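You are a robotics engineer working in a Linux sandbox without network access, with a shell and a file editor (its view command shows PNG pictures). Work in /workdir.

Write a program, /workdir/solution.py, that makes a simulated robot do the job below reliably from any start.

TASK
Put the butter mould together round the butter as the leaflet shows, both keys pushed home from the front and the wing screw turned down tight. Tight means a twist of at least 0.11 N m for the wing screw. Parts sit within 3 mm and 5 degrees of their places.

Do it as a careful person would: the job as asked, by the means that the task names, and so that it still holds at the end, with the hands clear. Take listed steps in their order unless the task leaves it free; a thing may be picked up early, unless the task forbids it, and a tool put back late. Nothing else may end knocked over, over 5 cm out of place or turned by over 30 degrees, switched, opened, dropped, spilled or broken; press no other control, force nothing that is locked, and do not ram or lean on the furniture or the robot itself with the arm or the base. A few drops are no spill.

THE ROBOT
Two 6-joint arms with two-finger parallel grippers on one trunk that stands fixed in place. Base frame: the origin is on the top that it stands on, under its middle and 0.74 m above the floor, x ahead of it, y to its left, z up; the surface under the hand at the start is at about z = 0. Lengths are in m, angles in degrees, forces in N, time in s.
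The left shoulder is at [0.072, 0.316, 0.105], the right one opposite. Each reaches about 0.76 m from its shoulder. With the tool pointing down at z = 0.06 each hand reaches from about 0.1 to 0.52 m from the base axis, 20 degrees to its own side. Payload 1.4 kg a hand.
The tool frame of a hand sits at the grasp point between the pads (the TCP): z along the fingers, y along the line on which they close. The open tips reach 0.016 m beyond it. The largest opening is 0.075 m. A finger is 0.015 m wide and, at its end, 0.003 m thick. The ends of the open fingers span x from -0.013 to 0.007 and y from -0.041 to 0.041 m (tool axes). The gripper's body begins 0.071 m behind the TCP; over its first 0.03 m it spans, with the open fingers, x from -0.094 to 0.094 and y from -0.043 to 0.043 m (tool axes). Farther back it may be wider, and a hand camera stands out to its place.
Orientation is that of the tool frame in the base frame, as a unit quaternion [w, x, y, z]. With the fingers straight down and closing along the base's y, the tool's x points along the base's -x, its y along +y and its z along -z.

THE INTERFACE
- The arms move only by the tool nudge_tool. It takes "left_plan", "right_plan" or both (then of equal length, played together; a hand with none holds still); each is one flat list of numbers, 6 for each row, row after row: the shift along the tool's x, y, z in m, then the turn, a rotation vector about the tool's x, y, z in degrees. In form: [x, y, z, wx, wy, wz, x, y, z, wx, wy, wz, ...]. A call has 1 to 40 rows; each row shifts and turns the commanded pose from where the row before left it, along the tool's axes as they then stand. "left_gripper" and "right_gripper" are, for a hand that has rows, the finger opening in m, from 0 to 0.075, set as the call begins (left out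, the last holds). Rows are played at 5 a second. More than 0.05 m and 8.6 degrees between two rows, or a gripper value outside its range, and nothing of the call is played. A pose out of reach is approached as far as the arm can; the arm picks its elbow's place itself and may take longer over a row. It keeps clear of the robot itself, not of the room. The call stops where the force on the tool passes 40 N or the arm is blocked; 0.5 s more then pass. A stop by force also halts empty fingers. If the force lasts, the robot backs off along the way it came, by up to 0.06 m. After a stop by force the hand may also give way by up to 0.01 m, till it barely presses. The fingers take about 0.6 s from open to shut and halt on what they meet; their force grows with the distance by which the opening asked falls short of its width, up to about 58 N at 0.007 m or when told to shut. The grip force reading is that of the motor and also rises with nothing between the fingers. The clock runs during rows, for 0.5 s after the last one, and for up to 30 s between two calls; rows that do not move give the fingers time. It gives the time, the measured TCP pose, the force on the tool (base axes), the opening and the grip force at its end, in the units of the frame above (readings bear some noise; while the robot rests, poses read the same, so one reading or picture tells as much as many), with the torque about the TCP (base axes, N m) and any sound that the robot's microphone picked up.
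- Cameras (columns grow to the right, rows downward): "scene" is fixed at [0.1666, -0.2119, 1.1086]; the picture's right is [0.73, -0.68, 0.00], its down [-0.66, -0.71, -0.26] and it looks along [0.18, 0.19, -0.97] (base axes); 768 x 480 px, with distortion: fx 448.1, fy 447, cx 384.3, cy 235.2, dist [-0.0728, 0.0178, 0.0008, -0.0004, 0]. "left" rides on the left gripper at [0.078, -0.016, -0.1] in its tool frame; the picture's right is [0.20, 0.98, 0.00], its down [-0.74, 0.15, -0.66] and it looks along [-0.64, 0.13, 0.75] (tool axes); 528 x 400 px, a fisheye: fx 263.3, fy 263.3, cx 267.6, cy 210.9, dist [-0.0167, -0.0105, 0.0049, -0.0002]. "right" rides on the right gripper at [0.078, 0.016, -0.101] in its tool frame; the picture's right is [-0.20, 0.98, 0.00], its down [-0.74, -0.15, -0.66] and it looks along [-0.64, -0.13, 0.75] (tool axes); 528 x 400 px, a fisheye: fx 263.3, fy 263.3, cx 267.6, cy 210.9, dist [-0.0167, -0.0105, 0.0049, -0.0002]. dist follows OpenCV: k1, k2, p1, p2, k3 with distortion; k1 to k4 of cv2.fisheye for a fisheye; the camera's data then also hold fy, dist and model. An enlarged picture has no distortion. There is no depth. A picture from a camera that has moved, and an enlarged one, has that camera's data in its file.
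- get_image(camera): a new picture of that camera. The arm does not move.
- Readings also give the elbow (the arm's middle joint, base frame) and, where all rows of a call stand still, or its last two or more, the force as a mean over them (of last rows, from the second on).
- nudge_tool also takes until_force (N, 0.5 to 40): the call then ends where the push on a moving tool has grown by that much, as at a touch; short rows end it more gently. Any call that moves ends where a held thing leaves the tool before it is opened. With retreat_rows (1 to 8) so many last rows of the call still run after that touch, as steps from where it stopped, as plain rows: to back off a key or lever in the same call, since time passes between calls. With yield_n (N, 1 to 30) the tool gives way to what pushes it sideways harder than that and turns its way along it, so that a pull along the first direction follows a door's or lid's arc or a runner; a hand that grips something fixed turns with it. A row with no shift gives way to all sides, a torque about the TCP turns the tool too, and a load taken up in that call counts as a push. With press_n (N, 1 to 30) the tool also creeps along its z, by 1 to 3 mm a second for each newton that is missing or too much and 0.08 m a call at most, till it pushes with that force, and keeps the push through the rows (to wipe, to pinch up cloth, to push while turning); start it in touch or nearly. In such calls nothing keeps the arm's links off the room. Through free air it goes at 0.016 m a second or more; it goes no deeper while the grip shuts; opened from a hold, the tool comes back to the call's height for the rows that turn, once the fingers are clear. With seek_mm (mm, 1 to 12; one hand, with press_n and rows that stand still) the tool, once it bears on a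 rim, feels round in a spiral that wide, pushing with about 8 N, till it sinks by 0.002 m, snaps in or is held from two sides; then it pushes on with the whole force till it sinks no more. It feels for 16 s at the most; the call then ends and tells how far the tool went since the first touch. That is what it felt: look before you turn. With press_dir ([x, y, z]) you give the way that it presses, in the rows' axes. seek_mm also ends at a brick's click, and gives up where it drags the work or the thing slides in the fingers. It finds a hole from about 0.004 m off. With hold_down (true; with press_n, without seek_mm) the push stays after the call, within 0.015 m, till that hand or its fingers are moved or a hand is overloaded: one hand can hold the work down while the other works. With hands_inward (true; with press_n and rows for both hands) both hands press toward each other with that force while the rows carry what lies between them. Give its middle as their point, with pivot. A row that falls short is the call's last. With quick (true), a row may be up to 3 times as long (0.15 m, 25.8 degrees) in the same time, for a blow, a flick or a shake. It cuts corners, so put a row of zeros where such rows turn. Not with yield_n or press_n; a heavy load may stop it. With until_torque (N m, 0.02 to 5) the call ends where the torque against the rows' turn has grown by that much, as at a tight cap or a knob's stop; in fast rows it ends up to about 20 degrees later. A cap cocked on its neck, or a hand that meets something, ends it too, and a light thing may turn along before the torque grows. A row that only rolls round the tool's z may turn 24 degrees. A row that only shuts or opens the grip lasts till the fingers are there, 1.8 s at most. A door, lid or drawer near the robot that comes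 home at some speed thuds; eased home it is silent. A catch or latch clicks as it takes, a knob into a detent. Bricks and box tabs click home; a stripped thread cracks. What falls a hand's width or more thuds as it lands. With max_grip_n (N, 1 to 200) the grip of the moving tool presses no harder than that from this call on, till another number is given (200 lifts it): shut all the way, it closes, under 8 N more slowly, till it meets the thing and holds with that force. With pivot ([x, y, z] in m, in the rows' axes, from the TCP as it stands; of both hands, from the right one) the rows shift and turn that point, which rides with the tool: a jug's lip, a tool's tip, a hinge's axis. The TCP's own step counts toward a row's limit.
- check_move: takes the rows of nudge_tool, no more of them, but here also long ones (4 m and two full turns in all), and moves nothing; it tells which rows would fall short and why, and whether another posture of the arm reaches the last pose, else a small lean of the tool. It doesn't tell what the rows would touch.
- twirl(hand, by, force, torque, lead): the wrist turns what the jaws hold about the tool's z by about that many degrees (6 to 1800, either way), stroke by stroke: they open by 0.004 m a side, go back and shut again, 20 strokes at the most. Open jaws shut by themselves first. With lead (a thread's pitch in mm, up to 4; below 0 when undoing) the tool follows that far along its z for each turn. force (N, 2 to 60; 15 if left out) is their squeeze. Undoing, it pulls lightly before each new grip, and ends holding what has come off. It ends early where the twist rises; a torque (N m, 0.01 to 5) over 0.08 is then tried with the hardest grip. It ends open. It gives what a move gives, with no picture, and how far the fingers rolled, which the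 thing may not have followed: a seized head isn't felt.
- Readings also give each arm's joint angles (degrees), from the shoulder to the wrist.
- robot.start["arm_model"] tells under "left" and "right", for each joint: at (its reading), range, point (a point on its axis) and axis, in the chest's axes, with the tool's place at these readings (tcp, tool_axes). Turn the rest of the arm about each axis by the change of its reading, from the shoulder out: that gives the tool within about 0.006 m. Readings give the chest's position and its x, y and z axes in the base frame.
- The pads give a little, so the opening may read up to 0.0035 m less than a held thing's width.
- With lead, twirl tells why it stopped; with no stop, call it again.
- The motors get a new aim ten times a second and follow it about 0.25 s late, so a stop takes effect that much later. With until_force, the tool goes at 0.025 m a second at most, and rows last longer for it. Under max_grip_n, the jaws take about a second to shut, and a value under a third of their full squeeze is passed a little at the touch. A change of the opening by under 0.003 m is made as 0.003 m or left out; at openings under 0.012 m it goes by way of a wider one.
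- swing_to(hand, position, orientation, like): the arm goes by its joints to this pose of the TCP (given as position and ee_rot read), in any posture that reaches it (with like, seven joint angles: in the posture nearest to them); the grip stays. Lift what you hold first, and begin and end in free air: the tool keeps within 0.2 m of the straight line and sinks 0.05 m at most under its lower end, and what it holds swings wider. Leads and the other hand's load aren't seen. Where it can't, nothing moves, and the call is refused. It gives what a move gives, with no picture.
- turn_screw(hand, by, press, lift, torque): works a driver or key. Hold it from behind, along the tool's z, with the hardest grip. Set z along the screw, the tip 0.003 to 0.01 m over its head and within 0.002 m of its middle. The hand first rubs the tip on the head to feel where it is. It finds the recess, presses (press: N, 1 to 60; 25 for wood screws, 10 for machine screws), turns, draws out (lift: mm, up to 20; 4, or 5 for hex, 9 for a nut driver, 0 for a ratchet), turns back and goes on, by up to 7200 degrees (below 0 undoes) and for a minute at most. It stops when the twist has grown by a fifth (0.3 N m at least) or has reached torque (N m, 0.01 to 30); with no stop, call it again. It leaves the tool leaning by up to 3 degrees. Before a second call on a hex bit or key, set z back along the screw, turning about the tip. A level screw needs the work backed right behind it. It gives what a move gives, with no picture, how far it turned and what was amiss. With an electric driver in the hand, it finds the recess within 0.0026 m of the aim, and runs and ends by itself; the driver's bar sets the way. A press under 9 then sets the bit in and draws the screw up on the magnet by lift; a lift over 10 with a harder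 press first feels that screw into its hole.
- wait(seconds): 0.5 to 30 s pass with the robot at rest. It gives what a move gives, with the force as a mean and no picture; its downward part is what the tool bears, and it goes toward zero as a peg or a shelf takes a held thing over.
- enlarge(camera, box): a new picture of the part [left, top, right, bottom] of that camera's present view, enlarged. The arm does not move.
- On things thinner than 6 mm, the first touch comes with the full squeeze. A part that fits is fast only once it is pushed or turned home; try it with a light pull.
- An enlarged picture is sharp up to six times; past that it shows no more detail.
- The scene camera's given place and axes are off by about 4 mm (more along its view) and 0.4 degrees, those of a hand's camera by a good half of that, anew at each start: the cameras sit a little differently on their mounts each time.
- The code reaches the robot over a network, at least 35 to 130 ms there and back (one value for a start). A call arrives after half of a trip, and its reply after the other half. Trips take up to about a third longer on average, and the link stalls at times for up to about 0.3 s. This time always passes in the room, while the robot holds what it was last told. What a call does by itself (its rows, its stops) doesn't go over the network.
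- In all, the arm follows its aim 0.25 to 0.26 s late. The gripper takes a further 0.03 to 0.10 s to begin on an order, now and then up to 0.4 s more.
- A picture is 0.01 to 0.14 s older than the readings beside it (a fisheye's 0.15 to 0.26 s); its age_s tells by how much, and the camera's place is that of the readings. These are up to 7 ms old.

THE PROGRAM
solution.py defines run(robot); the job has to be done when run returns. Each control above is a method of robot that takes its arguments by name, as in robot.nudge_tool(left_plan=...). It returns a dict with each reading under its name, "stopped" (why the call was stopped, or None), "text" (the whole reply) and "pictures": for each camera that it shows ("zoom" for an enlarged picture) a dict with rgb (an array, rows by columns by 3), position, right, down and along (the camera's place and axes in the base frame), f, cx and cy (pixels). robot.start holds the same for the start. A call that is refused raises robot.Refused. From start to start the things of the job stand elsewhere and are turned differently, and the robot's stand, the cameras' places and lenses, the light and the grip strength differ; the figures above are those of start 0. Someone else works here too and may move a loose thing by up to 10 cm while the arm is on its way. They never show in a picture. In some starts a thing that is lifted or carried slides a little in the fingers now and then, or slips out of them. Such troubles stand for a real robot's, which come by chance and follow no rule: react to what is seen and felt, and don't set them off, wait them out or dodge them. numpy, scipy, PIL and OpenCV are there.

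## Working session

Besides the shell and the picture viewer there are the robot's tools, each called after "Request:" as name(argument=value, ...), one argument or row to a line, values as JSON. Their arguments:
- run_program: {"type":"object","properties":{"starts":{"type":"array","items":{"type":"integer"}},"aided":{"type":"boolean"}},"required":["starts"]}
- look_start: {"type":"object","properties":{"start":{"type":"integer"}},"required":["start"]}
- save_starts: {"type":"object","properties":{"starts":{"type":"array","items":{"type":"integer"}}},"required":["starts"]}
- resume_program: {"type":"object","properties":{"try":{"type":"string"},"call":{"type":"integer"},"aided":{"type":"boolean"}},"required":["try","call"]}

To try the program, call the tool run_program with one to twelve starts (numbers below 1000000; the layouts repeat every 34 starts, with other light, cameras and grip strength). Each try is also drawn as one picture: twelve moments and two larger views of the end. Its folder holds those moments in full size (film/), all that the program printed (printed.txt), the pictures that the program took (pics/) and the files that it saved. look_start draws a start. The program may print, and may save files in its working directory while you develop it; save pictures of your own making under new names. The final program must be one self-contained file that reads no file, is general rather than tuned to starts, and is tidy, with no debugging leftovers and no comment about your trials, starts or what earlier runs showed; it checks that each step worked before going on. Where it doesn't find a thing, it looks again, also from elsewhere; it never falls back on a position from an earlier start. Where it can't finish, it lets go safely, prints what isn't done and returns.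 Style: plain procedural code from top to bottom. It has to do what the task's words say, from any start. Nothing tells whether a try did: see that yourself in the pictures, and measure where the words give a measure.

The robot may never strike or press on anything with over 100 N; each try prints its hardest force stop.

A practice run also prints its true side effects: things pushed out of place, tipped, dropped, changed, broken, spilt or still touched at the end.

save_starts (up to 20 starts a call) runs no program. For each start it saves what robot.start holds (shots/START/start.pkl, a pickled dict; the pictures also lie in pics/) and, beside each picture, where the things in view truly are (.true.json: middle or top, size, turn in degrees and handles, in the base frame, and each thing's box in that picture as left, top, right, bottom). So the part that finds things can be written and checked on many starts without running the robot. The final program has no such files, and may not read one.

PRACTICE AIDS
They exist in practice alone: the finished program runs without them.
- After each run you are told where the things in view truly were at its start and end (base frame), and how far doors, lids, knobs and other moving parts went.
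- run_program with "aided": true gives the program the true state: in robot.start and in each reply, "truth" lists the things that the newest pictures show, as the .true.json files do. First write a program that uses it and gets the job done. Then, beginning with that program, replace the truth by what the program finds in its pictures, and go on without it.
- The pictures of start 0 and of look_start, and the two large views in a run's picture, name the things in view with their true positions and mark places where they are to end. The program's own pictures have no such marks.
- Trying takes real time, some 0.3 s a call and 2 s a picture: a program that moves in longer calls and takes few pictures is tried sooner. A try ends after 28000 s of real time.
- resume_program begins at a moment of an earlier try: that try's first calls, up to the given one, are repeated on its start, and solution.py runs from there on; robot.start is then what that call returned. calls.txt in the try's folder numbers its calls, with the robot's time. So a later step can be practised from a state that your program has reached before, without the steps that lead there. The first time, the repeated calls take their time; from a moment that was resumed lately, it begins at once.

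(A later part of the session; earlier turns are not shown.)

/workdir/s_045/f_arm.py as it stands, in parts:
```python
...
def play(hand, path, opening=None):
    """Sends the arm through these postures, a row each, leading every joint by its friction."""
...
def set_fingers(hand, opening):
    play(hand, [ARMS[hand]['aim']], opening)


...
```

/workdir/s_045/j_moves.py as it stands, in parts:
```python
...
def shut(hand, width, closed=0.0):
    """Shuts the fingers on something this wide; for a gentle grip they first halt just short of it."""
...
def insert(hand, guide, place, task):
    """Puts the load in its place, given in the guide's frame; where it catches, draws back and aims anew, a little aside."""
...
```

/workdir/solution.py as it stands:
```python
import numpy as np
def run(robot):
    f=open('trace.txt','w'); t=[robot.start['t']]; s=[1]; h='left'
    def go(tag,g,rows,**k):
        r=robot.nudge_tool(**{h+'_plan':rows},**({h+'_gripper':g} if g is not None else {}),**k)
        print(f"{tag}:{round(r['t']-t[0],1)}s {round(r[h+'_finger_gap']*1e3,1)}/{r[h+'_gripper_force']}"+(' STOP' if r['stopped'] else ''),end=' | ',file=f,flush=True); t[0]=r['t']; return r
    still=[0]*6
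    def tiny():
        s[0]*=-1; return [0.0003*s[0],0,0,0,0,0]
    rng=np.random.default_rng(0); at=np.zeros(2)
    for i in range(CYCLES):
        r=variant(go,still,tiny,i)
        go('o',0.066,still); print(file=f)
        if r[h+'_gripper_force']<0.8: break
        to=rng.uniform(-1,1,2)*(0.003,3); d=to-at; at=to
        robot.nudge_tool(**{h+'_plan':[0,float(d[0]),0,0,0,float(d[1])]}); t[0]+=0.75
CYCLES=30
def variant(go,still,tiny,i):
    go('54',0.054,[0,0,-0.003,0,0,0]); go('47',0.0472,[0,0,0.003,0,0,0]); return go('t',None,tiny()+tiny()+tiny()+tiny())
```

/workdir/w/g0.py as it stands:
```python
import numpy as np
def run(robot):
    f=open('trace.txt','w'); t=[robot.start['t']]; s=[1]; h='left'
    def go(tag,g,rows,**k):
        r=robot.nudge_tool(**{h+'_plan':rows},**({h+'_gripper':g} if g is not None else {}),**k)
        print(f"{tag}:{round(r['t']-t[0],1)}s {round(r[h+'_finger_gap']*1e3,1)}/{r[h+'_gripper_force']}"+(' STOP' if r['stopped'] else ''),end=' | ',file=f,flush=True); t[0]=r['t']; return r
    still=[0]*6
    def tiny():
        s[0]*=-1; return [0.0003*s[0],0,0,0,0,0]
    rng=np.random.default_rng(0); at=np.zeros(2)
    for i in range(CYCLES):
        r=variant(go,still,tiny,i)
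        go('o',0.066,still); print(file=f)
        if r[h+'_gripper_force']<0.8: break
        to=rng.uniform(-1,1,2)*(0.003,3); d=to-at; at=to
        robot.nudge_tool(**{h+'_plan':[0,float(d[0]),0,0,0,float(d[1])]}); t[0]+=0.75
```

```bash
cd /workdir; cp w/g0.py solution.py; cat >> solution.py <<'E'
CYCLES=14
def variant(go,still,tiny,i):
    go('shut',0.0,still,max_grip_n=4); go('up',None,[0,0,-0.005,0,0,0]*4);  go('t',None,tiny()+tiny()+tiny()+tiny()); return go('dn',None,[0,0,0.005,0,0,0]*4)
E
grep -n "butter" s/*.py | head -30
```

```text
s/b_shapes.py:146:    'butter': shape('butter', [prism(rect(95.6, 50.8), 0, 32.2, bevel=3.2)]),
s/c_vision.py:9:    'butter': ((0.29, 0.70, 0.60), (0.07, 0.11, 0.25)),
s/c_vision.py:57:    """A picture in which butter stands out from all else, whatever the shadows."""
s/c_vision.py:63:def image_of(view, butter):
s/c_vision.py:64:    return yellowness(view) if butter else tone(view)
s/c_vision.py:80:def edge_maps(view, blur, butter):
s/c_vision.py:82:    if (blur, butter) not in view:
s/c_vision.py:83:        smooth = cv2.GaussianBlur(image_of(view, butter), (0, 0), 1.0)
s/c_vision.py:85:        xx, xy, yy = (g if butter else cv2.transform(g, np.ones((1, 3))) for g in (gx * gx, gx * gy, gy * gy))
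s/c_vision.py:89:        view[blur, butter] = np.array([cv2.GaussianBlur(m, (0, 0), 0.5 + blur / 3) for m in maps])
s/c_vision.py:90:    return view[blur, butter]
s/c_vision.py:144:    i = np.flatnonzero(spaced & (rim | ~(body['smooth'] | (body['colour'] == 'butter'))) & ~too_fine & in_picture(view, uv))
s/c_vision.py:149:                butter=thing['kind'] == 'butter', motion=np.concatenate([slope, np.cross(points[:, None], slope)], -1))
s/c_vision.py:206:        return np.concatenate([edge_support(edge_maps(view, 3, t['butter']), t['uv'], t['normals']) - 0.3 for t in terms] + [[]])
s/c_vision.py:219:        score = sum(edge_support(edge_maps(t['view'], blur, t['butter']), t['uv'] + np.moveaxis(t['slope'] @ tries.T, 2, 0), t['normals']).sum(1) for t in terms)
s/c_vision.py:229:        image = image_of(term['view'], term['butter'])
s/c_vision.py:236:            spread = np.hypot(min(tolerance, term['thing'].get('leash', tolerance)), (0.4 if term['butter'] else 0.15) * MM * term['scale'])
s/d_find.py:19:    return shift(-(low[0] + high[0]) / 2, -(low[1] + high[1]) / 2, SHAPES['slab']['high'][2] * (kind == 'butter') - low[2]) @ attitude
s/d_find.py:39:    return c[own] + {'wood': 0.6 * c['walnut'], 'walnut': 0.4 * c['wood'], 'butter': 0.2 * c['wood'], 'white': 0.3 * c['wood']}[own]
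s/d_find.py:72:    free = distance(obstacles([thing for thing in scene if {thing['kind'], kind} != {'butter', 'slab'}]), places) > 0.012
s/e_clear.py:37:WALLS['butter'] = np.array([walls_of(prism(rect(95, 50), 0, 35.5))])
s/e_clear.py:101:    """The fingers open to opening and shut to closed: all the way on wood, only just past the touch on butter.
s/e_clear.py:112:    'butter': part_type(50, 72, 47.2, (0, grips_at([(0, 23)], TILTS)), (0.15, grips_at([(0, 28)], TILTS)), (0.3, grips_at([(9, 32), (13, 31)], (0, -3))),
s/e_clear.py:136:    'butter': (),
s/e_clear.py:159:    step('butter', 'butter', (0, 0, 43.9, 0), (0, 0, 25), (0, 0, 4), (-1.5, -1.5), (3, 3)),
s/g_survey.py:7:LARGER = ('base', 'full rack', 'bar', 'butter', 'pattern', 'press')
s/g_survey.py:11:    ('pattern', 'x', [180]), ('butter', 'x', []), ('side', 'x', [90, -90]), ('end', 'x', [90, -90]), ('press', 'x', [118, -118, 180]),
s/g_survey.py:20:        arm['load'].update(pose=tool(hand) @ arm['held'], squeezed=min(1, arm['gap'] / 0.05) if arm['load']['kind'] == 'butter' else 1)
s/g_survey.py:127:    if thing['kind'] == 'butter':
s/h_look.py:15:    """The thing's play about its middle; butter and keys that lie flat stay so."""
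```

Request:
resume_program(
  try="045_start74",
  call=160,
)

```text
start 74: the program ran to its end; ended at 390 s after 84 calls; force stops 0; side effects: none; picture: runs/051_start74/film.png
truly, at the start (base frame, m): mould base middle [0.425, 0.244, 0.078], turned 92.0 degrees; pattern block middle [0.149, 0.122, 0.006], turned 91.0 degrees; block of butter middle [0.33, 0.02, 0.021], turned -95.0 degrees; pressing block middle [0.429, -0.121, 0.017], turned 167.0 degrees; long side middle [0.388, 0.552, 0.037], turned -69.0 degrees; end board middle [0.313, 0.523, 0.033], turned -69.0 degrees; wooden key middle [0.187, -0.004, 0.009], turned 162.0 degrees; long side middle [0.425, 0.566, 0.037], turned -69.0 degrees; end board middle [0.35, 0.537, 0.033], turned -69.0 degrees; wooden key middle [0.221, -0.161, 0.009], turned -154.0 degrees; bridge bar middle [0.238, 0.247, 0.008], turned -97.0 degrees; wing screw middle [0.464, 0.58, 0.032], turned -69.0 degrees; drying block middle [0.389, 0.552, 0.01], turned -69.0 degrees; leaflet middle [0.631, -0.056, 0.133], turned -92.0 degrees; butter slab middle [0.33, 0.02, 0.003], turned -95.0 degrees
truly, at the end (base frame, m): mould base middle [0.386, 0.274, 0.078], turned 105.0 degrees; pattern block middle [0.387, 0.274, 0.038], turned -74.0 degrees; block of butter middle [0.328, 0.021, 0.021], turned -95.0 degrees; pressing block middle [0.429, -0.121, 0.017], turned 167.0 degrees; long side middle [0.388, 0.552, 0.037], turned -69.0 degrees; end board middle [0.313, 0.523, 0.033], turned -69.0 degrees; wooden key middle [0.187, -0.004, 0.009], turned 162.0 degrees; long side middle [0.425, 0.566, 0.037], turned -69.0 degrees; end board middle [0.35, 0.537, 0.033], turned -69.0 degrees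; wooden key middle [0.221, -0.161, 0.009], turned -154.0 degrees; bridge bar middle [0.196, 0.375, 0.008], turned -91.0 degrees; wing screw middle [0.464, 0.58, 0.032], turned -69.0 degrees; butter slab middle [0.33, 0.02, 0.003], turned -95.0 degrees; leaflet middle [0.631, -0.056, 0.133], turned -92.0 degrees
```

```bash
cd /workdir; cat runs/051_start74/trace.txt
```

```text
shut:2.3s 48.0/3.7 | up:1.4s 48.0/4.3 | t:1.4s 48.0/4.1 | dn:1.4s 48.1/4.9 | o:1.0s 66.1/0.1 | 
shut:1.8s 48.7/2.7 | up:1.3s 48.7/2.9 | t:1.4s 48.7/3.0 | dn:1.4s 48.7/2.8 | o:1.0s 65.8/0.2 | 
shut:1.9s 47.9/4.1 | up:1.4s 47.9/4.9 | t:1.4s 47.9/4.8 | dn:1.4s 47.9/5.4 | o:1.0s 65.9/0.2 | 
shut:2.0s 48.4/6.2 | up:1.4s 48.4/5.7 | t:1.4s 48.4/5.6 | dn:1.4s 48.4/5.4 | o:0.9s 66.4/0.0 | 
shut:2.1s 48.6/4.3 | up:1.4s 48.5/4.6 | t:1.4s 48.5/4.1 | dn:1.3s 48.5/4.4 | o:1.0s 65.5/0.1 | 
shut:2.0s 48.1/6.6 | up:1.4s 48.0/5.8 | t:1.3s 48.0/5.7 | dn:1.4s 48.0/5.5 | o:1.0s 66.0/0.1 | 
shut:1.9s 49.0/4.2 | up:1.9s 46.7/8.6 | t:1.3s 47.0/7.0 | dn:1.4s 47.0/6.5 | o:1.0s 66.1/0.1 | 
shut:2.1s 48.1/5.0 | up:1.3s 48.0/4.3 | t:1.4s 48.0/4.2 | dn:1.4s 48.0/4.7 | o:1.0s 66.0/0.2 | 
shut:2.1s 48.1/4.3 | up:1.3s 48.0/4.0 | t:1.4s 48.0/4.1 | dn:1.4s 48.1/5.2 | o:1.0s 66.1/0.0 | 
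shut:1.9s 48.2/4.0 | up:1.5s 48.2/4.6 | t:1.4s 48.2/4.5 | dn:1.4s 48.2/4.7 | o:1.0s 66.2/0.1 | 
shut:2.4s 46.4/4.2 | up:1.4s 47.0/7.3 | t:1.3s 47.0/7.6 | dn:1.4s 47.0/7.1 | o:1.0s 66.1/0.0 | 
shut:2.1s 48.7/3.2 | up:1.9s 48.0/3.0 | t:1.3s 48.0/3.2 | dn:1.5s 48.0/2.9 | o:1.0s 66.0/0.0 | 
shut:2.2s 48.2/4.8 | up:1.3s 48.2/4.6 | t:1.4s 48.2/4.3 | dn:1.4s 48.2/4.7 | o:1.0s 66.2/0.0 | 
shut:2.0s 48.0/4.4 | up:1.4s 48.0/3.6 | t:1.4s 48.0/3.7 | dn:1.4s 48.0/3.9 | o:1.4s 66.0/0.2 | 
```

```bash
cd /workdir; cp w/g0.py solution.py; sed -i "s/go('o',0.066,still)/go('o',0.072,still)/" solution.py; cat >> solution.py <<'E'
CYCLES=70
def variant(go,still,tiny,i):
    go('shut',0.0,still,max_grip_n=4.5); go('up',None,[0,0,-0.006,0,0,0]*4);  go('up',None,[0,0,-0.015,0,0,0]*3); go('t',None,[0.02,0,0,0,0,4]*3+[0,0,0,0,0,0]+[0,0,0,0,0,-4,-0.02,0,0,0,0,0]*3); return go('dn',None,[0,0,0.015,0,0,0]*3+[0,0,0.006,0,0,0]*4)
E
```

```text
(no output)
```

Request:
resume_program(
  try="045_start74",
  call=160,
)

```text
start 74: the program ran to its end; ended at 1092 s after 490 calls; force stops 0; side effects: mould paper is still touched; picture: runs/052_start74/film.png
truly, at the start (base frame, m): mould base middle [0.425, 0.244, 0.078], turned 92.0 degrees; pattern block middle [0.149, 0.122, 0.006], turned 91.0 degrees; block of butter middle [0.33, 0.02, 0.021], turned -95.0 degrees; pressing block middle [0.429, -0.121, 0.017], turned 167.0 degrees; long side middle [0.388, 0.552, 0.037], turned -69.0 degrees; end board middle [0.313, 0.523, 0.033], turned -69.0 degrees; wooden key middle [0.187, -0.004, 0.009], turned 162.0 degrees; long side middle [0.425, 0.566, 0.037], turned -69.0 degrees; end board middle [0.35, 0.537, 0.033], turned -69.0 degrees; wooden key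 middle [0.221, -0.161, 0.009], turned -154.0 degrees; bridge bar middle [0.238, 0.247, 0.008], turned -97.0 degrees; wing screw middle [0.464, 0.58, 0.032], turned -69.0 degrees; drying block middle [0.389, 0.552, 0.01], turned -69.0 degrees; leaflet middle [0.631, -0.056, 0.133], turned -92.0 degrees; butter slab middle [0.33, 0.02, 0.003], turned -95.0 degrees
truly, at the end (base frame, m): mould base middle [0.386, 0.274, 0.078], turned 105.0 degrees; pattern block middle [0.387, 0.274, 0.038], turned -74.0 degrees; block of butter middle [0.334, 0.056, 0.021], turned -97.0 degrees; pressing block middle [0.429, -0.121, 0.017], turned 167.0 degrees; long side middle [0.388, 0.552, 0.037], turned -69.0 degrees; end board middle [0.313, 0.523, 0.033], turned -69.0 degrees; wooden key middle [0.187, -0.004, 0.009], turned 162.0 degrees; long side middle [0.425, 0.566, 0.037], turned -69.0 degrees; end board middle [0.35, 0.537, 0.033], turned -69.0 degrees; wooden key middle [0.221, -0.161, 0.009], turned -154.0 degrees; bridge bar middle [0.196, 0.375, 0.008], turned -91.0 degrees; wing screw middle [0.464, 0.58, 0.032], turned -69.0 degrees; butter slab middle [0.364, 0.027, 0.003], turned -93.0 degrees; leaflet middle [0.631, -0.056, 0.133], turned -92.0 degrees
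```

```bash
cd /workdir; cat runs/052_start74/trace.txt | sed 's/[0-9.]*s //g'
```

```text
shut:48.0/3.7 | up:48.0/4.2 | up:48.0/4.1 | t:48.0/4.3 | dn:48.1/4.2 | o:72.0/0.0 | 
shut:48.2/4.9 | up:48.1/3.5 | up:48.1/3.7 | t:48.1/3.7 | dn:48.1/3.4 | o:72.1/0.0 | 
shut:48.7/3.2 | up:48.7/2.9 | up:48.7/2.8 | t:48.7/2.8 | dn:48.7/1.9 | o:71.8/0.1 | 
shut:48.5/6.3 | up:48.4/5.8 | up:48.4/6.0 | t:48.4/6.2 | dn:48.4/6.0 | o:72.4/0.0 | 
shut:48.4/4.1 | up:48.4/4.1 | up:48.4/4.7 | t:48.4/4.0 | dn:48.2/3.4 | o:72.2/0.1 | 
shut:48.2/3.9 | up:48.2/4.0 | up:48.2/4.4 | t:48.2/3.7 | dn:48.2/3.6 | o:72.2/0.0 | 
shut:49.3/3.9 | up:45.8/18.3 | up:46.8/7.9 | t:46.8/8.6 | dn:46.9/8.6 | o:71.8/0.0 | 
shut:47.9/4.5 | up:47.9/4.3 | up:47.9/3.9 | t:47.9/4.8 | dn:47.9/4.7 | o:71.9/0.1 | 
shut:48.0/4.5 | up:47.9/3.9 | up:47.9/4.4 | t:47.9/4.7 | dn:47.9/4.2 | o:71.9/0.2 | 
shut:48.1/4.8 | up:48.0/4.0 | up:48.0/3.8 | t:48.0/3.8 | dn:48.0/4.2 | o:72.0/0.1 | 
shut:48.6/3.2 | up:46.1/12.8 | up:46.6/8.5 | t:46.6/8.4 | dn:46.6/8.1 | o:71.6/0.0 | 
shut:48.4/3.3 | up:48.2/3.0 | up:48.2/2.8 | t:48.2/2.9 | dn:48.2/2.3 | o:72.2/0.1 | 
shut:48.1/4.8 | up:48.0/3.9 | up:48.0/3.6 | t:48.0/4.3 | dn:48.0/3.8 | o:72.0/0.1 | 
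shut:48.0/4.2 | up:47.9/4.2 | up:47.9/4.2 | t:47.9/3.8 | dn:47.9/4.1 | o:71.9/0.1 | 
shut:48.1/4.5 | up:48.1/4.4 | up:48.1/4.4 | t:48.1/4.1 | dn:48.1/4.6 | o:72.1/0.0 | 
shut:47.9/4.6 | up:47.9/3.6 | up:47.9/4.1 | t:47.9/4.0 | dn:47.9/4.0 | o:71.9/0.0 | 
shut:48.0/4.4 | up:47.9/3.7 | up:47.9/4.1 | t:47.9/4.2 | dn:47.9/4.0 | o:71.9/0.0 | 
shut:48.0/4.3 | up:48.0/4.2 | up:48.0/4.2 | t:48.0/3.9 | dn:48.0/4.4 | o:72.0/0.1 | 
shut:47.0/11.5 | up:46.7/7.6 | up:46.7/7.6 | t:46.7/7.2 | dn:46.7/7.5 | o:71.8/0.1 | 
shut:48.6/4.3 | up:45.8/21.2 | up:46.8/7.4 | t:46.8/7.1 | dn:46.8/7.1 | o:71.8/0.1 | 
shut:48.6/3.2 | up:45.4/5.5 | up:46.3/6.9 | t:46.3/7.2 | dn:46.3/7.7 | o:72.2/0.1 | 
shut:45.8/10.7 | up:46.1/8.2 | up:46.1/7.7 | t:46.1/7.4 | dn:46.2/7.9 | o:72.2/0.1 | 
shut:45.8/10.9 | up:46.0/8.1 | up:46.0/8.0 | t:46.0/8.7 | dn:46.0/7.7 | o:72.0/0.0 | 
shut:46.8/7.0 | up:46.7/6.9 | up:46.7/6.2 | t:46.7/6.4 | dn:46.7/6.2 | o:71.8/0.0 | 
shut:47.4/4.4 | up:47.4/3.3 | up:47.4/3.5 | t:47.4/3.2 | dn:47.4/3.2 | o:72.4/0.0 | 
shut:46.8/5.8 | up:46.7/5.4 | up:46.7/5.1 | t:46.7/4.7 | dn:46.7/5.6 | o:71.8/0.1 | 
shut:47.8/4.2 | up:45.7/9.1 | up:45.6/8.5 | t:45.6/8.1 | dn:45.6/7.7 | o:71.6/0.1 | 
shut:47.3/3.3 | up:45.0/6.1 | up:45.5/7.8 | t:45.5/8.0 | dn:45.5/8.4 | o:72.5/0.1 | 
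shut:46.1/6.2 | up:46.1/6.5 | up:46.1/6.1 | t:46.1/6.2 | dn:46.1/5.9 | o:72.1/0.0 | 
shut:47.8/3.3 | up:47.8/3.6 | up:47.8/2.7 | t:47.8/3.3 | dn:47.8/3.3 | o:71.8/0.1 | 
shut:44.5/17.7 | up:45.6/7.8 | up:45.6/7.9 | t:45.6/8.1 | dn:45.6/7.9 | o:71.6/0.1 | 
shut:47.2/2.8 | up:47.2/3.3 | up:47.2/2.9 | t:47.2/2.7 | dn:47.2/3.0 | o:72.2/0.0 | 
shut:46.6/5.8 | up:46.6/6.0 | up:46.6/6.5 | t:46.6/5.4 | dn:46.6/5.4 | o:71.5/0.2 | 
shut:47.5/3.3 | up:47.5/3.5 | up:47.5/3.0 | t:47.5/2.9 | dn:47.5/2.7 | o:72.5/0.1 | 
shut:46.3/7.3 | up:46.3/6.4 | up:46.3/6.7 | t:46.3/6.9 | dn:46.3/6.9 | o:72.2/0.2 | 
shut:48.0/3.8 | up:44.9/6.6 | up:45.2/8.5 | t:45.2/8.4 | dn:45.4/8.2 | o:72.2/0.0 | 
shut:47.0/6.8 | up:46.9/6.1 | up:46.9/6.7 | t:46.9/6.6 | dn:46.9/6.2 | o:71.9/0.1 | 
shut:46.6/6.2 | up:46.6/6.1 | up:46.6/5.9 | t:46.6/5.8 | dn:46.6/6.1 | o:72.5/0.1 | 
shut:46.0/5.1 | up:46.0/6.2 | up:46.0/5.6 | t:46.0/5.6 | dn:46.0/5.6 | o:72.0/0.1 | 
shut:47.6/3.1 | up:47.6/3.3 | up:47.6/3.0 | t:47.6/2.9 | dn:47.6/2.9 | o:71.6/0.0 | 
shut:47.3/3.6 | up:45.4/6.2 | up:45.5/7.0 | t:45.5/6.4 | dn:45.6/7.7 | o:71.5/0.2 | 
shut:45.0/10.7 | up:45.4/7.7 | up:45.4/7.3 | t:45.4/8.3 | dn:45.4/8.0 | o:72.4/0.0 | 
shut:46.4/4.4 | up:46.4/4.3 | up:46.4/4.3 | t:46.4/4.3 | dn:46.4/4.3 | o:72.4/0.0 | 
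shut:45.8/6.5 | up:45.8/6.4 | up:45.8/6.0 | t:45.8/6.1 | dn:45.8/6.3 | o:71.9/0.0 | 
shut:45.7/7.1 | up:45.7/7.0 | up:45.7/7.3 | t:45.7/6.7 | dn:45.7/7.3 | o:71.8/0.0 | 
shut:45.1/10.3 | up:45.4/7.7 | up:45.4/7.6 | t:45.4/7.4 | dn:45.4/7.7 | o:72.4/0.1 | 
shut:46.0/5.8 | up:46.0/6.2 | up:46.0/5.9 | t:46.0/6.0 | dn:46.0/5.6 | o:72.0/0.1 | 
shut:45.7/7.2 | up:45.7/7.1 | up:45.7/6.1 | t:45.7/6.4 | dn:45.7/6.7 | o:71.8/0.0 | 
shut:45.0/9.7 | up:45.4/7.2 | up:45.4/7.3 | t:45.4/7.6 | dn:45.4/7.6 | o:72.4/0.0 | 
shut:45.8/6.3 | up:45.8/6.0 | up:45.8/6.0 | t:45.8/5.5 | dn:45.8/6.4 | o:71.9/0.1 | 
shut:45.7/6.8 | up:45.7/6.7 | up:45.7/6.6 | t:45.7/7.4 | dn:45.7/7.1 | o:71.8/0.1 | 
shut:47.6/4.2 | up:45.1/8.7 | up:45.1/8.7 | t:45.1/8.4 | dn:45.1/9.0 | o:72.1/0.0 | 
shut:47.8/3.2 | up:45.1/8.6 | up:45.1/8.8 | t:45.1/8.2 | dn:45.5/7.3 | o:72.5/0.1 | 
shut:45.8/5.1 | up:45.8/5.0 | up:45.8/5.0 | t:45.8/5.4 | dn:46.0/5.8 | o:72.0/0.0 | 
shut:45.4/10.6 | up:45.6/7.6 | up:45.6/8.0 | t:45.6/7.4 | dn:45.6/7.6 | o:71.6/0.1 | 
shut:46.1/4.7 | up:46.1/5.4 | up:46.1/5.1 | t:46.1/4.4 | dn:46.1/4.6 | o:72.1/0.0 | 
shut:47.8/3.3 | up:45.0/8.9 | up:45.1/8.5 | t:45.1/8.1 | dn:45.5/7.2 | o:72.5/0.1 | 
shut:45.8/5.9 | up:45.8/6.1 | up:45.8/5.4 | t:45.8/5.7 | dn:45.8/5.8 | o:71.8/0.0 | 
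shut:47.4/2.9 | up:45.1/9.0 STOP | up:45.1/7.7 | t:45.1/8.4 | dn:45.8/6.5 | o:71.8/0.1 | 
shut:45.1/9.1 | up:45.4/7.3 | up:45.4/7.3 | t:45.4/7.2 | dn:45.5/7.4 | o:72.4/0.1 | 
shut:46.6/4.3 | up:46.4/4.6 | up:46.4/4.0 | t:46.4/4.1 | dn:46.4/4.0 | o:72.2/0.1 | 
shut:46.4/3.3 | up:46.4/3.8 | up:46.4/3.2 | t:46.4/4.0 | dn:46.4/3.6 | o:72.2/0.1 | 
shut:46.4/4.1 | up:46.3/4.3 | up:46.3/3.7 | t:46.3/3.3 | dn:46.3/4.3 | o:72.2/0.0 | 
shut:46.6/4.6 | up:46.4/3.2 | up:46.4/2.6 | t:46.4/3.2 | dn:46.4/3.8 | o:72.4/0.1 | 
shut:46.4/4.8 | up:46.4/4.4 | up:46.4/4.7 | t:46.4/4.7 | dn:46.4/5.1 | o:72.2/0.1 | 
shut:46.4/3.8 | up:46.4/3.1 | up:46.4/3.7 | t:46.3/3.2 | dn:46.3/3.0 | o:72.2/0.0 | 
shut:46.6/4.9 | up:46.3/3.8 | up:46.3/3.9 | t:46.3/4.1 | dn:46.3/3.7 | o:72.2/0.0 | 
shut:46.6/4.5 | up:46.3/3.9 | up:46.3/3.9 | t:46.3/2.9 | dn:46.3/2.1 | o:72.2/0.2 | 
shut:45.8/6.1 | up:45.8/5.3 | up:45.8/5.5 | t:45.8/5.5 | dn:45.8/5.2 | o:71.8/0.1 | 
shut:46.3/4.0 | up:46.2/4.1 | up:46.2/3.9 | t:46.2/3.8 | dn:46.3/4.1 | o:72.2/0.1 | 
```

```bash
cd /workdir; sed -n 85,169p s/e_clear.py; grep -n "closed\|squeeze'\]" s/*.py; cat w/ed.py; cat s/z_log.py
```

```text
    spare = np.minimum(distance(walls, points), points[..., 2] - floor) - radii
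    upper_arm = apply(inv(frames[1]), points[..., :len(balls), :])
    upper_arm[..., 2] -= np.clip(upper_arm[..., 2], 0, 0.264)
    return np.minimum(spare.min(-1), (norm(upper_arm) - balls[:, 3]).min(-1) - 0.052)


# ---------------------------------------------------------------- grips, and where the parts belong

def grips_at(points, tilts, yaws=(0, 180), leans=(0,)):
    """Poses of the tool in a part's frame: from above, turned, tilted about the closing line (plus: camera up), leaning sideways."""
    i, tilt, yaw, lean = grid(np.arange(len(points)), *(np.array(angles) * DEG for angles in (tilts, yaws, leans)))
    at = np.array(points)[i] * MM
    return turn('z', yaw) @ shift(at[:, 0], 0, at[:, 1]) @ turn('x', lean) @ turn('y', -tilt) @ turn('x', np.pi)


def part_type(width, opening, closed, *ranked):
    """The fingers open to opening and shut to closed: all the way on wood, only just past the touch on butter.

    Grips come with a cost; those that cost 1 or more lean or lie off the middle, and only serve to bring a part within better reach."""
    grips, costs = np.concatenate([grips for _, grips in ranked]), np.concatenate([np.full(len(grips), cost) for cost, grips in ranked])
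    awkward = costs + 0.8 * np.arccos(np.clip(-grips[:, 2, 2], -1, 1))
    return dict(width=width * MM, opening=opening * MM, closed=closed * MM, grips=grips, final=costs < 1, awkward=awkward)


TILTS, FEW_TILTS = (0, 8, -8, 16, -16, 25, -25, 35, -35), (0, -18, -35)
PARTS = {
    'pattern': part_type(52, 75, 0, (0, grips_at([(0, 18)], TILTS)), (0.35, grips_at([(35, 20)], (15, 17))), (1, grips_at([(0, 20)], FEW_TILTS, leans=(5, -5)))),
    'butter': part_type(50, 72, 47.2, (0, grips_at([(0, 23)], TILTS)), (0.15, grips_at([(0, 28)], TILTS)), (0.3, grips_at([(9, 32), (13, 31)], (0, -3))),
                        (1, grips_at([(0, 28)], FEW_TILTS, leans=(7, -7)))),
    'side': part_type(10, 28, 0, (0, grips_at([(68, 56)], TILTS)), (0.9, grips_at([(0, 68), (12, 68)], TILTS))),
    'end': part_type(10, 28, 0, (0, grips_at([(0, 51)], TILTS)), (0.1, grips_at([(10, 51)], TILTS)), (0.5, grips_at([(0, 58), (10, 58)], TILTS))),
    'press': part_type(25.8, 46, 0, (0, grips_at([(0, 29)], TILTS, range(0, 360, 45))), (0.3, grips_at([(0, 33)], TILTS, range(0, 360, 45)))),
    'bar': part_type(54, 75, 0, (0, grips_at([(0, 18)], TILTS)), (1, grips_at([(0, 22)], FEW_TILTS, leans=(7, -7))),
                     (1, grips_at([(45, 18), (-45, 18)], FEW_TILTS)), (1.3, grips_at([(80, 18), (-80, 18)], FEW_TILTS))),
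    'key': part_type(14, 36, 0, (0, shift(y=-0.025) @ grips_at([(0, 19.5)], (-27, -33, -38), (-90,))), (0, shift(y=-0.018) @ grips_at([(0, 19)], (0, 15, -15, -30), (90, -90))),
                     (1, shift(y=-0.018) @ grips_at([(0, 22)], FEW_TILTS, (90, -90), (12, -12)))),
    'screw': part_type(50, 72, 0, (0, grips_at([(0, 36)], TILTS, (90, -90))),
                       (0, shift(z=0.042) @ grips_at([(0, 0)], (72, -72, 82, -82, 93, -93, 105, -105), (90, -90)) @ shift(z=-0.01))),
}


def grips_round(width, across, xs, ys, zs):
    """Grips from all sides, shallow and deep, round each of these points of a part; they close along one of its axes."""
    x, y, z, roll, flip, depth = grid(xs, ys, zs, np.arange(0, 360, 15) * DEG, (0, np.pi), (3.5, 10))
    axis = dict(x=turn('z', np.pi / 2), y=np.eye(4), z=turn('x', np.pi / 2))[across]
    grips = shift(x * MM, y * MM, z * MM) @ axis @ turn('y', roll) @ turn('z', flip) @ shift(z=(depth - 16) * MM)
    return dict(width=width * MM, opening=min(width + 20, 75) * MM, closed=0.0, grips=grips, awkward=0.5 * (depth < 5))


SPARE_GRIPS = {  # for a part that has fallen; the other hand then takes it over
    'pattern': (grips_round(52, 'y', (-36, 36), [0], [6]), grips_round(12, 'z', (-38, 38), (-16, 16), [6])),
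    'butter': (),
    'side': (grips_round(64, 'z', (-35, 0, 35), [0], [32]), grips_round(10, 'y', (-67, -35, 35, 67), [0], (9, 30, 55))),
    'end': (grips_round(56, 'z', (-45, -17, 17, 45), [0], [28]), grips_round(10, 'y', (-45, 0, 45), [0], (9, 46))),
    'press': (grips_round(52, 'y', (-35, 35), [0], [5]), grips_round(10, 'z', (-38, 38), (-16, 16), [5])),
    'bar': (grips_round(54, 'y', (-60, 60), [0], [8]), grips_round(16, 'z', (-60, 60), (-17, 17), [8])),
    'key': (grips_round(6.9, 'x', [0], (9, 14), [4.5]), grips_round(9, 'z', [0], (9, 14), [4.5])),
    'screw': (grips_round(15.2, 'x', [0], [0], [9]), grips_round(15.2, 'y', [0], [0], [9])),
}


def step(name, kind, place, hover, near, let_go, within, beside=0, bear=0):
    """A part's place on the base, with two stations on the way there and the least and most height at which it is let go (mm).

    Within tells for these two heights how far off the part may be seen if it has not caught on the way. A part that hides its
    place is aimed from beside it; one that slides in level bears down on its way."""
    turns = {'key': [0], 'screw': range(0, 360, 30)}.get(kind, [0, 180])
    return dict(name=name, kind=kind, places=flat(place[0] * MM, place[1] * MM, (place[3] + np.array(turns)) * DEG) @ shift(z=place[2] * MM),
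                hover=np.array(hover) * MM, near=np.array(near) * MM, let_go=np.array(let_go) * MM, within=np.array(within) * MM,
                beside=beside * MM, bear=bear * MM)


STEPS = (
    step('pattern block', 'pattern', (0, 0, 31.9, 0), (0, 0, 30), (0, 0, 10.5), (-1, 0), (3.2, 3.2)),
    step('butter', 'butter', (0, 0, 43.9, 0), (0, 0, 25), (0, 0, 4), (-1.5, -1.5), (3, 3)),
    step('back side', 'side', (0, 32.03, 23.3, 0), (0, 10, 66), (0, 0, 12), (1, 4.5), (4.8, 6.5)),
    step('front side', 'side', (0, -32.03, 23.3, 0), (0, -10, 66), (0, 0, 12), (1, 4.5), (4.8, 6.5)),
    step('first end board', 'end', (55.05, 0, 31.9, 90), (0, 0, 72), (0, 0, 59), (3, 16), (8, 21)),
    step('second end board', 'end', (-55.05, 0, 31.9, 90), (0, 0, 72), (0, 0, 59), (3, 16), (8, 21)),
    step('pressing block', 'press', (0, 0, 75.9, 0), (0, 0, 32), (0, 0, 16), (0, 3), (4, 7)),
    step('bridge bar', 'bar', (0, 0, 115.9, 0), (0, 0, 62), (0, 0, 47), (-1, 2), (5, 7), beside=45),
    step('first key', 'key', (100, -0.45, 131.9, 0), (0, -56, 18), (0, -45, 3), (-7, -7), (2.5, 2.5), bear=4),
    step('second key', 'key', (-100, -0.45, 131.9, 0), (0, -56, 18), (0, -45, 3), (-7, -7), (2.5, 2.5), bear=4),
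    step('wing screw', 'screw', (0, 0, 122.5, 0), (0, 0, 28), (0, 0, 13.5), (-2, -2), (3.2, 3.2)),
)
s/e_clear.py:100:def part_type(width, opening, closed, *ranked):
s/e_clear.py:101:    """The fingers open to opening and shut to closed: all the way on wood, only just past the touch on butter.
s/e_clear.py:106:    return dict(width=width * MM, opening=opening * MM, closed=closed * MM, grips=grips, final=costs < 1, awkward=awkward)
s/e_clear.py:131:    return dict(width=width * MM, opening=min(width + 20, 75) * MM, closed=0.0, grips=grips, awkward=0.5 * (depth < 5))
s/j_moves.py:5:def shut(hand, width, closed=0.0):
s/j_moves.py:7:    if closed:
s/j_moves.py:11:        set_fingers(hand, closed)
s/j_moves.py:60:    shut(hand, kind['width'], kind['closed'])
s/k_recover.py:165:            if arm['squeeze'] < 2 or arm['gap'] < max(arm['grip']['width'] - 0.007, 0.003):
s/z_log.py:74:_wrap('shut', None, lambda r, hand, *a: _say('  gap', round(ARMS[hand]['gap'] / MM, 1), ARMS[hand]['squeeze']))
import sys
def ed(f, *pairs):
    p='/workdir/s/'+f+'.py'; s=open(p).read()
    for a,b in zip(pairs[::2],pairs[1::2]):
        assert s.count(a)==1,(f,s.count(a),a[:70]); s=s.replace(a,b)
    open(p,'w').write(s)


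# dev only: records every call for offline replay, traces the main functions
import pickle as _pickle, time as _time, traceback as _tb, copy as _copy, os as _os
_trace = open('trace.txt', 'w')
_L = {'grip': np.eye(4)}
def _say(*a):
    print(f"{len(_L['r'].log) - 1:4d}", *a, file=_trace, flush=True)
def _fmt(P): return f"({P[0,3]*1e3:.1f},{P[1,3]*1e3:.1f},{P[2,3]*1e3:.1f},{yaw_of(P)/DEG:.1f})"
def _state():
    return _copy.deepcopy((ARMS, THINGS))
class _Logged:
    def __init__(self, robot):
        self._robot, self.start, self.Refused, self.log = robot, robot.start, robot.Refused, [('start', {}, self._pack(robot.start), 0)]
        self.t0 = _time.time()
    def _pack(self, r):
        r = dict(r)
        r['pictures'] = {k: dict(v, rgb=cv2.imencode('.jpg', v['rgb'], [1, 97])[1]) for k, v in (r.get('pictures') or {}).items()}
        return r
    def __getattr__(self, name):
        def call(**kw):
            try:
                r = getattr(self._robot, name)(**kw)
            except self.Refused as e:
                self.log.append((name, kw, str(e), _time.time() - self.t0)); _say('REFUSED', name, e); raise
            self.log.append((name, kw, self._pack(r), _time.time() - self.t0))
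            if r.get('stopped'): _say('STOPPED', r['stopped'])
            if r.get('sound') or r.get('sounds'): _say('SOUND', r.get('sound') or r.get('sounds'))
            return r
        return call
_states = []
def _wrap(name, before=None, after=None):
    f = globals()[name]
    def g(*a, **k):
        if before: before(*a, **k)
        try:
            r = f(*a, **k)
        except Trouble as e:
            if not getattr(e, 'told', 0): _say('TROUBLE', name, e); e.told = 1
            raise
        if after: after(r, *a, **k)
        return r
    globals()[name] = g
def _look_before(hand, subject=None, *a, **k):
    if len(a) > 3: return _say('  again', hand[0], f"{subject['match']:.2f} w{subject.get('on', subject)['weakest']:.2f}")
    _L['before'] = (len(_L['r'].log), _state(), [t is subject for t in THINGS].index(True) if subject else None, hand, a, k); _L['tool'] = inv(tool(hand)) @ subject['pose'] if subject else None
def _look_after(views, hand, subject=None, *a, **k):
    if len(a) > 3: return
    _states.append(_L['before'] + (_state(),))
    arm = ARMS[hand]; o = f"  look {hand[0]}"
    if subject:
        d = (inv(tool(hand)) @ subject['pose'] @ inv(_L['tool']))
        at = apply(_L['tool'], SHAPES[subject['kind']]['body'].mean(0))
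        o += f" {subject['kind']} m{subject['match']:.2f}/{subject['edges']} w{subject.get('on', subject)['weakest']:.2f} shift {np.round((apply(d, at) - at) / MM, 1)}"
    if arm['load']:
        o += f" | load m{arm['load']['match']:.2f}/{arm['load']['edges']}"
        if 'goal' in _L and subject:
            d = step_of(inv(subject['pose'] @ _L['goal']) @ arm['load']['pose']); o += f" off {np.round(d[:3] / MM, 1)} {np.round(d[3:] / DEG, 1)}"
        else: d = step_of(_L['grip'] @ arm['held']); o += f" slip {np.round(d[:3] / MM, 1)} {np.round(d[3:] / DEG, 1)}"
    elif subject and 'on' in subject and subject['on']['kind'] == 'base':
        o += ' at ' + _fmt(inv(subject['on']['pose']) @ subject['pose'])
    _say(o)
def _pick(hand, part, grip, spare=None):
    _L['grip'] = grip; _L.pop('goal', None)
    _say('pick', hand, part['kind'], _fmt(part['pose']), 'grip', np.round(grip[:3, 3] / MM), 'tilt', round(np.arcsin(grip[2, 0]) / DEG), 'lean', round(np.arcsin(grip[2, 1]) / DEG), 'SPARE %.0f' % (spare['width'] / MM) if spare else '', 'up', part['pose'][2, :3])
_wrap('look', _look_before, _look_after)
_wrap('pick', _pick)
_wrap('measure_mount', None, lambda r, hand: _say('mount', step_of(ARMS[hand]['mount'] @ inv(ARMS[hand]['given_mount'])) * np.r_[[1e3] * 3, [1 / DEG] * 3]))
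_wrap('survey', None, lambda r: _say('survey', *[t['kind'] + _fmt(t['pose']) + f"{t.get('match', 0):.2f}" for t in THINGS], ARMS['left']['usual'] / DEG, ARMS['right']['usual'] / DEG))
_wrap('drag', lambda hand, base, grip, way: _say('drag', hand, _fmt(way[0]), '->', _fmt(way[-1])), lambda r, hand, base, *a: _say('  base at', _fmt(base['pose'])))
_wrap('set_down', lambda hand, pose, *a: _say('set_down', _fmt(pose), *a))
_wrap('insert', lambda hand, guide, place, task: (_L.update(goal=place), _say('insert', task['name'])))
_wrap('feed', None, lambda r, hand, *a: _say('  feed', np.round((forward(hand, ARMS[hand]['aim']) - tool(hand))[:3, 3] / MM, 1)))
_wrap('shut', None, lambda r, hand, *a: _say('  gap', round(ARMS[hand]['gap'] / MM, 1), ARMS[hand]['squeeze']))
_wrap('route'); _wrap('play'); _wrap('fit_part'); _wrap('fetch'); _wrap('arrange_base'); _wrap('start_screw')
def _mark(name):
    while name in _marks: name += '+'
    _say('STEP', name); snapshot(name)
_wrap('do_step', lambda base, task: _mark(task['name'])); _wrap('tighten', lambda *a: _mark('tighten')); _wrap('recover', lambda: _mark('recover'))
_wrap('search', lambda kind, *a: _say('search', kind), lambda r, *a: _say('  found', r[0] and (_fmt(r[0]['pose']), round(r[0]['match'], 2)), len(r[1])))
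_wrap('stroke', None, lambda r, *a: _say('  stroke', r, TWISTS['free'][-4:], TWISTS['stiff']))
_wrap('lettering', None, lambda r, *a: _say('lettering', round(r, 3)))
_wrap('push', lambda part: _say('push', part['kind'], _fmt(part['pose']))); _wrap('found_at_home', None, lambda r, *a: _say('found_at_home', r)); _wrap('inspect', lambda p: _say('inspect', p['kind'])); _wrap('wriggle', None, lambda r, *a: _say('  wriggle', r)); _wrap('refind'); _wrap('find_missing')
def _seat(r, hand, part, base, task):
    if part['kind'] != 'screw': _say('  seat', np.abs(misplacement(part['kind'], part['pose'], nearest_place(part, base, task))).max(0) / MM)
_wrap('check_seat', None, _seat); _wrap('draw_out'); _wrap('snug_up', None, lambda r, hand: _say('  snug', ARMS[hand]['force']))
_falls = []
def _fell(r, kind, around, reach):
    _say('  fallen_near', kind, np.round(around / MM), round(reach, 2), r and f"{_fmt(r['pose'])} {r['pose'][2, :3]} m{r['match']:.2f}/{r['edges']} gain {r['gain']:.2f}")
def _viewed(r, around, reach, scene):
    _falls.append((len(_L['r'].log), _copy.deepcopy(([{k: v[k] for k in ('rgb', 'f', 'cx', 'cy', 'pose', 'grippers', 'hand')} | dict(whole=dict(rgb=v['whole']['rgb'])) for v in r[0]], r[1], around, reach, scene))))
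_wrap('fallen_near', None, _fell); _wrap('views_round', None, _viewed); _wrap('hand_over', lambda giver, *a: _say('hand_over', giver))
_wrap('settle', None, lambda r, part, scene: _say('  settled', _fmt(part['pose']), part['pose'][2, :3], 'on' in part and part['on']['kind']))
_marks = {}
def snapshot(name): _marks[name] = (len(_L['r'].log) - 1 + _L.get('first', 0), _state())
def _resume(robot):
    global _RESUME
    if isinstance(_RESUME, dict): _RESUME = _RESUME[min(_RESUME, key=lambda t: abs(t - robot.start['t']))]
    (A, T), table = _pickle.load(open(_RESUME[0], 'rb'))[0][_RESUME[1]][1], _pickle.load(open(_RESUME[0], 'rb'))[1]
    _L['first'] = _pickle.load(open(_RESUME[0], 'rb'))[0][_RESUME[1]][0]
    ROBOT['robot'] = robot; THINGS[:] = T; TABLE.update(table)
    for h in SIDE: ARMS[h].clear(); ARMS[h].update({'barred': [], 'tried': [], **A[h]}, **(dict(grip=PARTS[A[h]['load']['kind']]) if A[h]['load'] else {}))
    for t in THINGS:
        if t.pop('sited', 0): t['site'] = t['pose']
    try:
        if 'extra' in globals(): extra()
        else:
            if _RESUME[1].startswith('recover'): recover()
            finish()
    except Trouble as e: print('GAVE UP', e)
    withdraw()
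_RESUME = None
_run = run
def run(robot):
    np.set_printoptions(precision=2, suppress=True, linewidth=200)
    r = _L['r'] = _Logged(robot)
    try:
        (_resume if _RESUME else _run)(r)
    except Exception as e:
        print('CRASH', repr(e), '|', ' > '.join(f'{f.name}:{f.lineno}' for f in _tb.extract_tb(e.__traceback__) if f.name != 'g'))
    finally:
        snapshot('end'); _pickle.dump((_marks, TABLE), open('marks.pkl', 'wb'))
        _pickle.dump(_falls, open('falls.pkl', 'wb')); _pickle.dump(r.log, open('log.pkl', 'wb')); _pickle.dump((_states, TABLE), open('states.pkl', 'wb'))
        print('calls', len(r.log), 'real s', round(_time.time() - r.t0), 'cpu', round(_time.process_time()))
```

```bash
cd /workdir; python3 - <<'E'
import sys; sys.path.insert(0,'w'); from ed import ed
ed('e_clear', 'def part_type(width, opening, closed, *ranked):\n    """The fingers open to opening and shut to closed: all the way on wood, only just past the touch on butter.',
 'def part_type(width, opening, force, *ranked):\n    """The fingers open to opening and shut with this force.',
 'closed=closed * MM, grips', 'force=force, grips', 'closed=0.0, grips', 'force=FIRM, grips',
 "TILTS, FEW_TILTS = (0, 8,", "FIRM, GENTLE = 200, 4\nTILTS, FEW_TILTS = (0, 8,",
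 "part_type(52, 75, 0,", "part_type(52, 75, FIRM,", "part_type(50, 72, 47.2,", "part_type(50, 72, GENTLE,",
 "'side': part_type(10, 28, 0,", "'side': part_type(10, 28, FIRM,", "'end': part_type(10, 28, 0,", "'end': part_type(10, 28, FIRM,",
 "part_type(25.8, 46, 0,", "part_type(25.8, 46, FIRM,", "part_type(54, 75, 0,", "part_type(54, 75, FIRM,", "part_type(14, 36, 0,", "part_type(14, 36, FIRM,", "part_type(50, 72, 0,", "part_type(50, 72, FIRM,")
ed('j_moves', '''def shut(hand, width, closed=0.0):
    """Shuts the fingers on something this wide; for a gentle grip they first halt just short of it."""
    if closed:
        set_fingers(hand, width + 0.004)
''', '''def shut(hand, width, force=FIRM):
    """Shuts the fingers on something this wide."""
''', "set_fingers(hand, closed)\n        if", "play(hand, [ARMS[hand]['aim']], 0, max_grip_n=force)\n        if", "kind['closed']", "kind['force']",
 "if not width - 0.005 < ARMS[hand]['gap'] < width + 0.005:", "if not width - (0.005 if force == FIRM else 0.007) < ARMS[hand]['gap'] < width + 0.005:")
ed('f_arm', "def play(hand, path, opening=None):", "def play(hand, path, opening=None, **options):",
 "    options = {} if opening is None else {hand + '_gripper': float(opening)}\n", "    if opening is not None:\n        options[hand + '_gripper'] = float(opening)\n",
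 """force=np.array(reply[hand + '_wrist_force']),
                   gap=reply[hand + '_finger_gap'], squeeze=reply[hand + '_gripper_force'])""", "force=np.array(reply[hand + '_wrist_force']), gap=reply[hand + '_finger_gap'])")
ed('k_recover', "arm['squeeze'] < 2 or ", "")
ed('z_log', ", ARMS[hand]['squeeze']))", ", next(c[2] for c in _L['r'].log[::-1] if hand + '_gripper_force' in c[2])[hand + '_gripper_force']))")
E
./mk; cat runs/045_start73/trace.txt | cut -c1-400; ls runs/045_start73; tail -30 runs/045_start73/calls.txt | cut -c1-200
```

```text
   7 mount [ 2.5  -0.43  1.29 -0.07 -0.1  -0.08]
  12 mount [-1.89  1.31  1.46 -0.06  0.05  0.08]
  38 lettering -0.168
  38 survey leaflet(674.0,-195.0,0.0,-87.0)0.00 base(403.5,106.1,0.0,-102.4)0.85 rack(309.4,375.3,0.0,-75.0)0.84 bar(192.6,118.6,0.0,66.4)0.83 butter(356.5,-156.9,5.0,72.5)0.74 pattern(224.0,-123.8,0.0,-28.7)0.89 press(482.8,-182.8,0.0,58.6)0.80 end(230.8,354.3,5.0,-75.0)0.00 end(269.4,364.6,5.0,-75.0)0.00 side(308.1,375.0,5.0,-75.0)0.00 side(346.8,385.3,5.0,-75.0)0.00 slab(340.5,-144.5,0.0,-87.9)
  38 STEP pattern block
  38 pick right bar (192.6,118.6,0.0,66.4) grip [ 0.  0. 18.] tilt -8 lean 0  up [0. 0. 1.]
  42   look r bar m0.92/401 w0.93 shift [-2.3  4.1 -8.7]
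  43 STOPPED stopped in row 8 (right hand): the arm was blocked (hand on something outside); the commanded pose is now the measured one
  44 TROUBLE play the right arm stopped: stopped in row 8 (right hand): the arm was blocked (hand on something outside); the commanded pose is now the measured one
  44 STEP recover
  46 STEP pattern block+
  46 pick right bar (192.0,121.3,0.0,68.0) grip [ 0.  0. 18.] tilt -16 lean 0  up [0. 0. 1.]
  50   look r bar m0.80/351 w0.82 shift [-4.3  1.1 -7.7]
  53   look r bar m0.83/381 w0.84 shift [-0.   1.2  0.9]
  56   look r bar m0.83/376 w0.85 shift [-0.1  0.8  0.6]
  59   look r bar m0.84/382 w0.85 shift [0.2 0.5 0.8]
  62   look r bar m0.84/388 w0.86 shift [0.2 0.5 0.7]
  64 TROUBLE shut the right fingers shut to 0 mm on a thing of 54 mm
  64 STEP recover+
  66 STEP pattern block++
calls.txt
film
film.png
pics
printed.txt
solution.py
trace.txt
37 48.0 s nudge_tool
38 48.0 s get_image
39 64.9 s swing_to
40 72.7 s nudge_tool
41 72.8 s get_image
42 73.0 s enlarge
43 75.7 s nudge_tool
44 76.5 s swing_to
45 77.2 s nudge_tool
46 79.2 s nudge_tool
47 83.5 s swing_to
48 86.7 s nudge_tool
49 86.7 s get_image
50 86.9 s enlarge
51 88.9 s nudge_tool
52 89.0 s get_image
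53 89.0 s enlarge
54 91.1 s nudge_tool
55 91.2 s get_image
56 91.2 s enlarge
57 93.3 s nudge_tool
58 93.3 s get_image
59 93.4 s enlarge
60 95.5 s nudge_tool
61 95.5 s get_image
62 95.6 s enlarge
63 97.0 s nudge_tool
64 98.4 s nudge_tool
65 99.4 s nudge_tool
66 102.6 s nudge_tool
```

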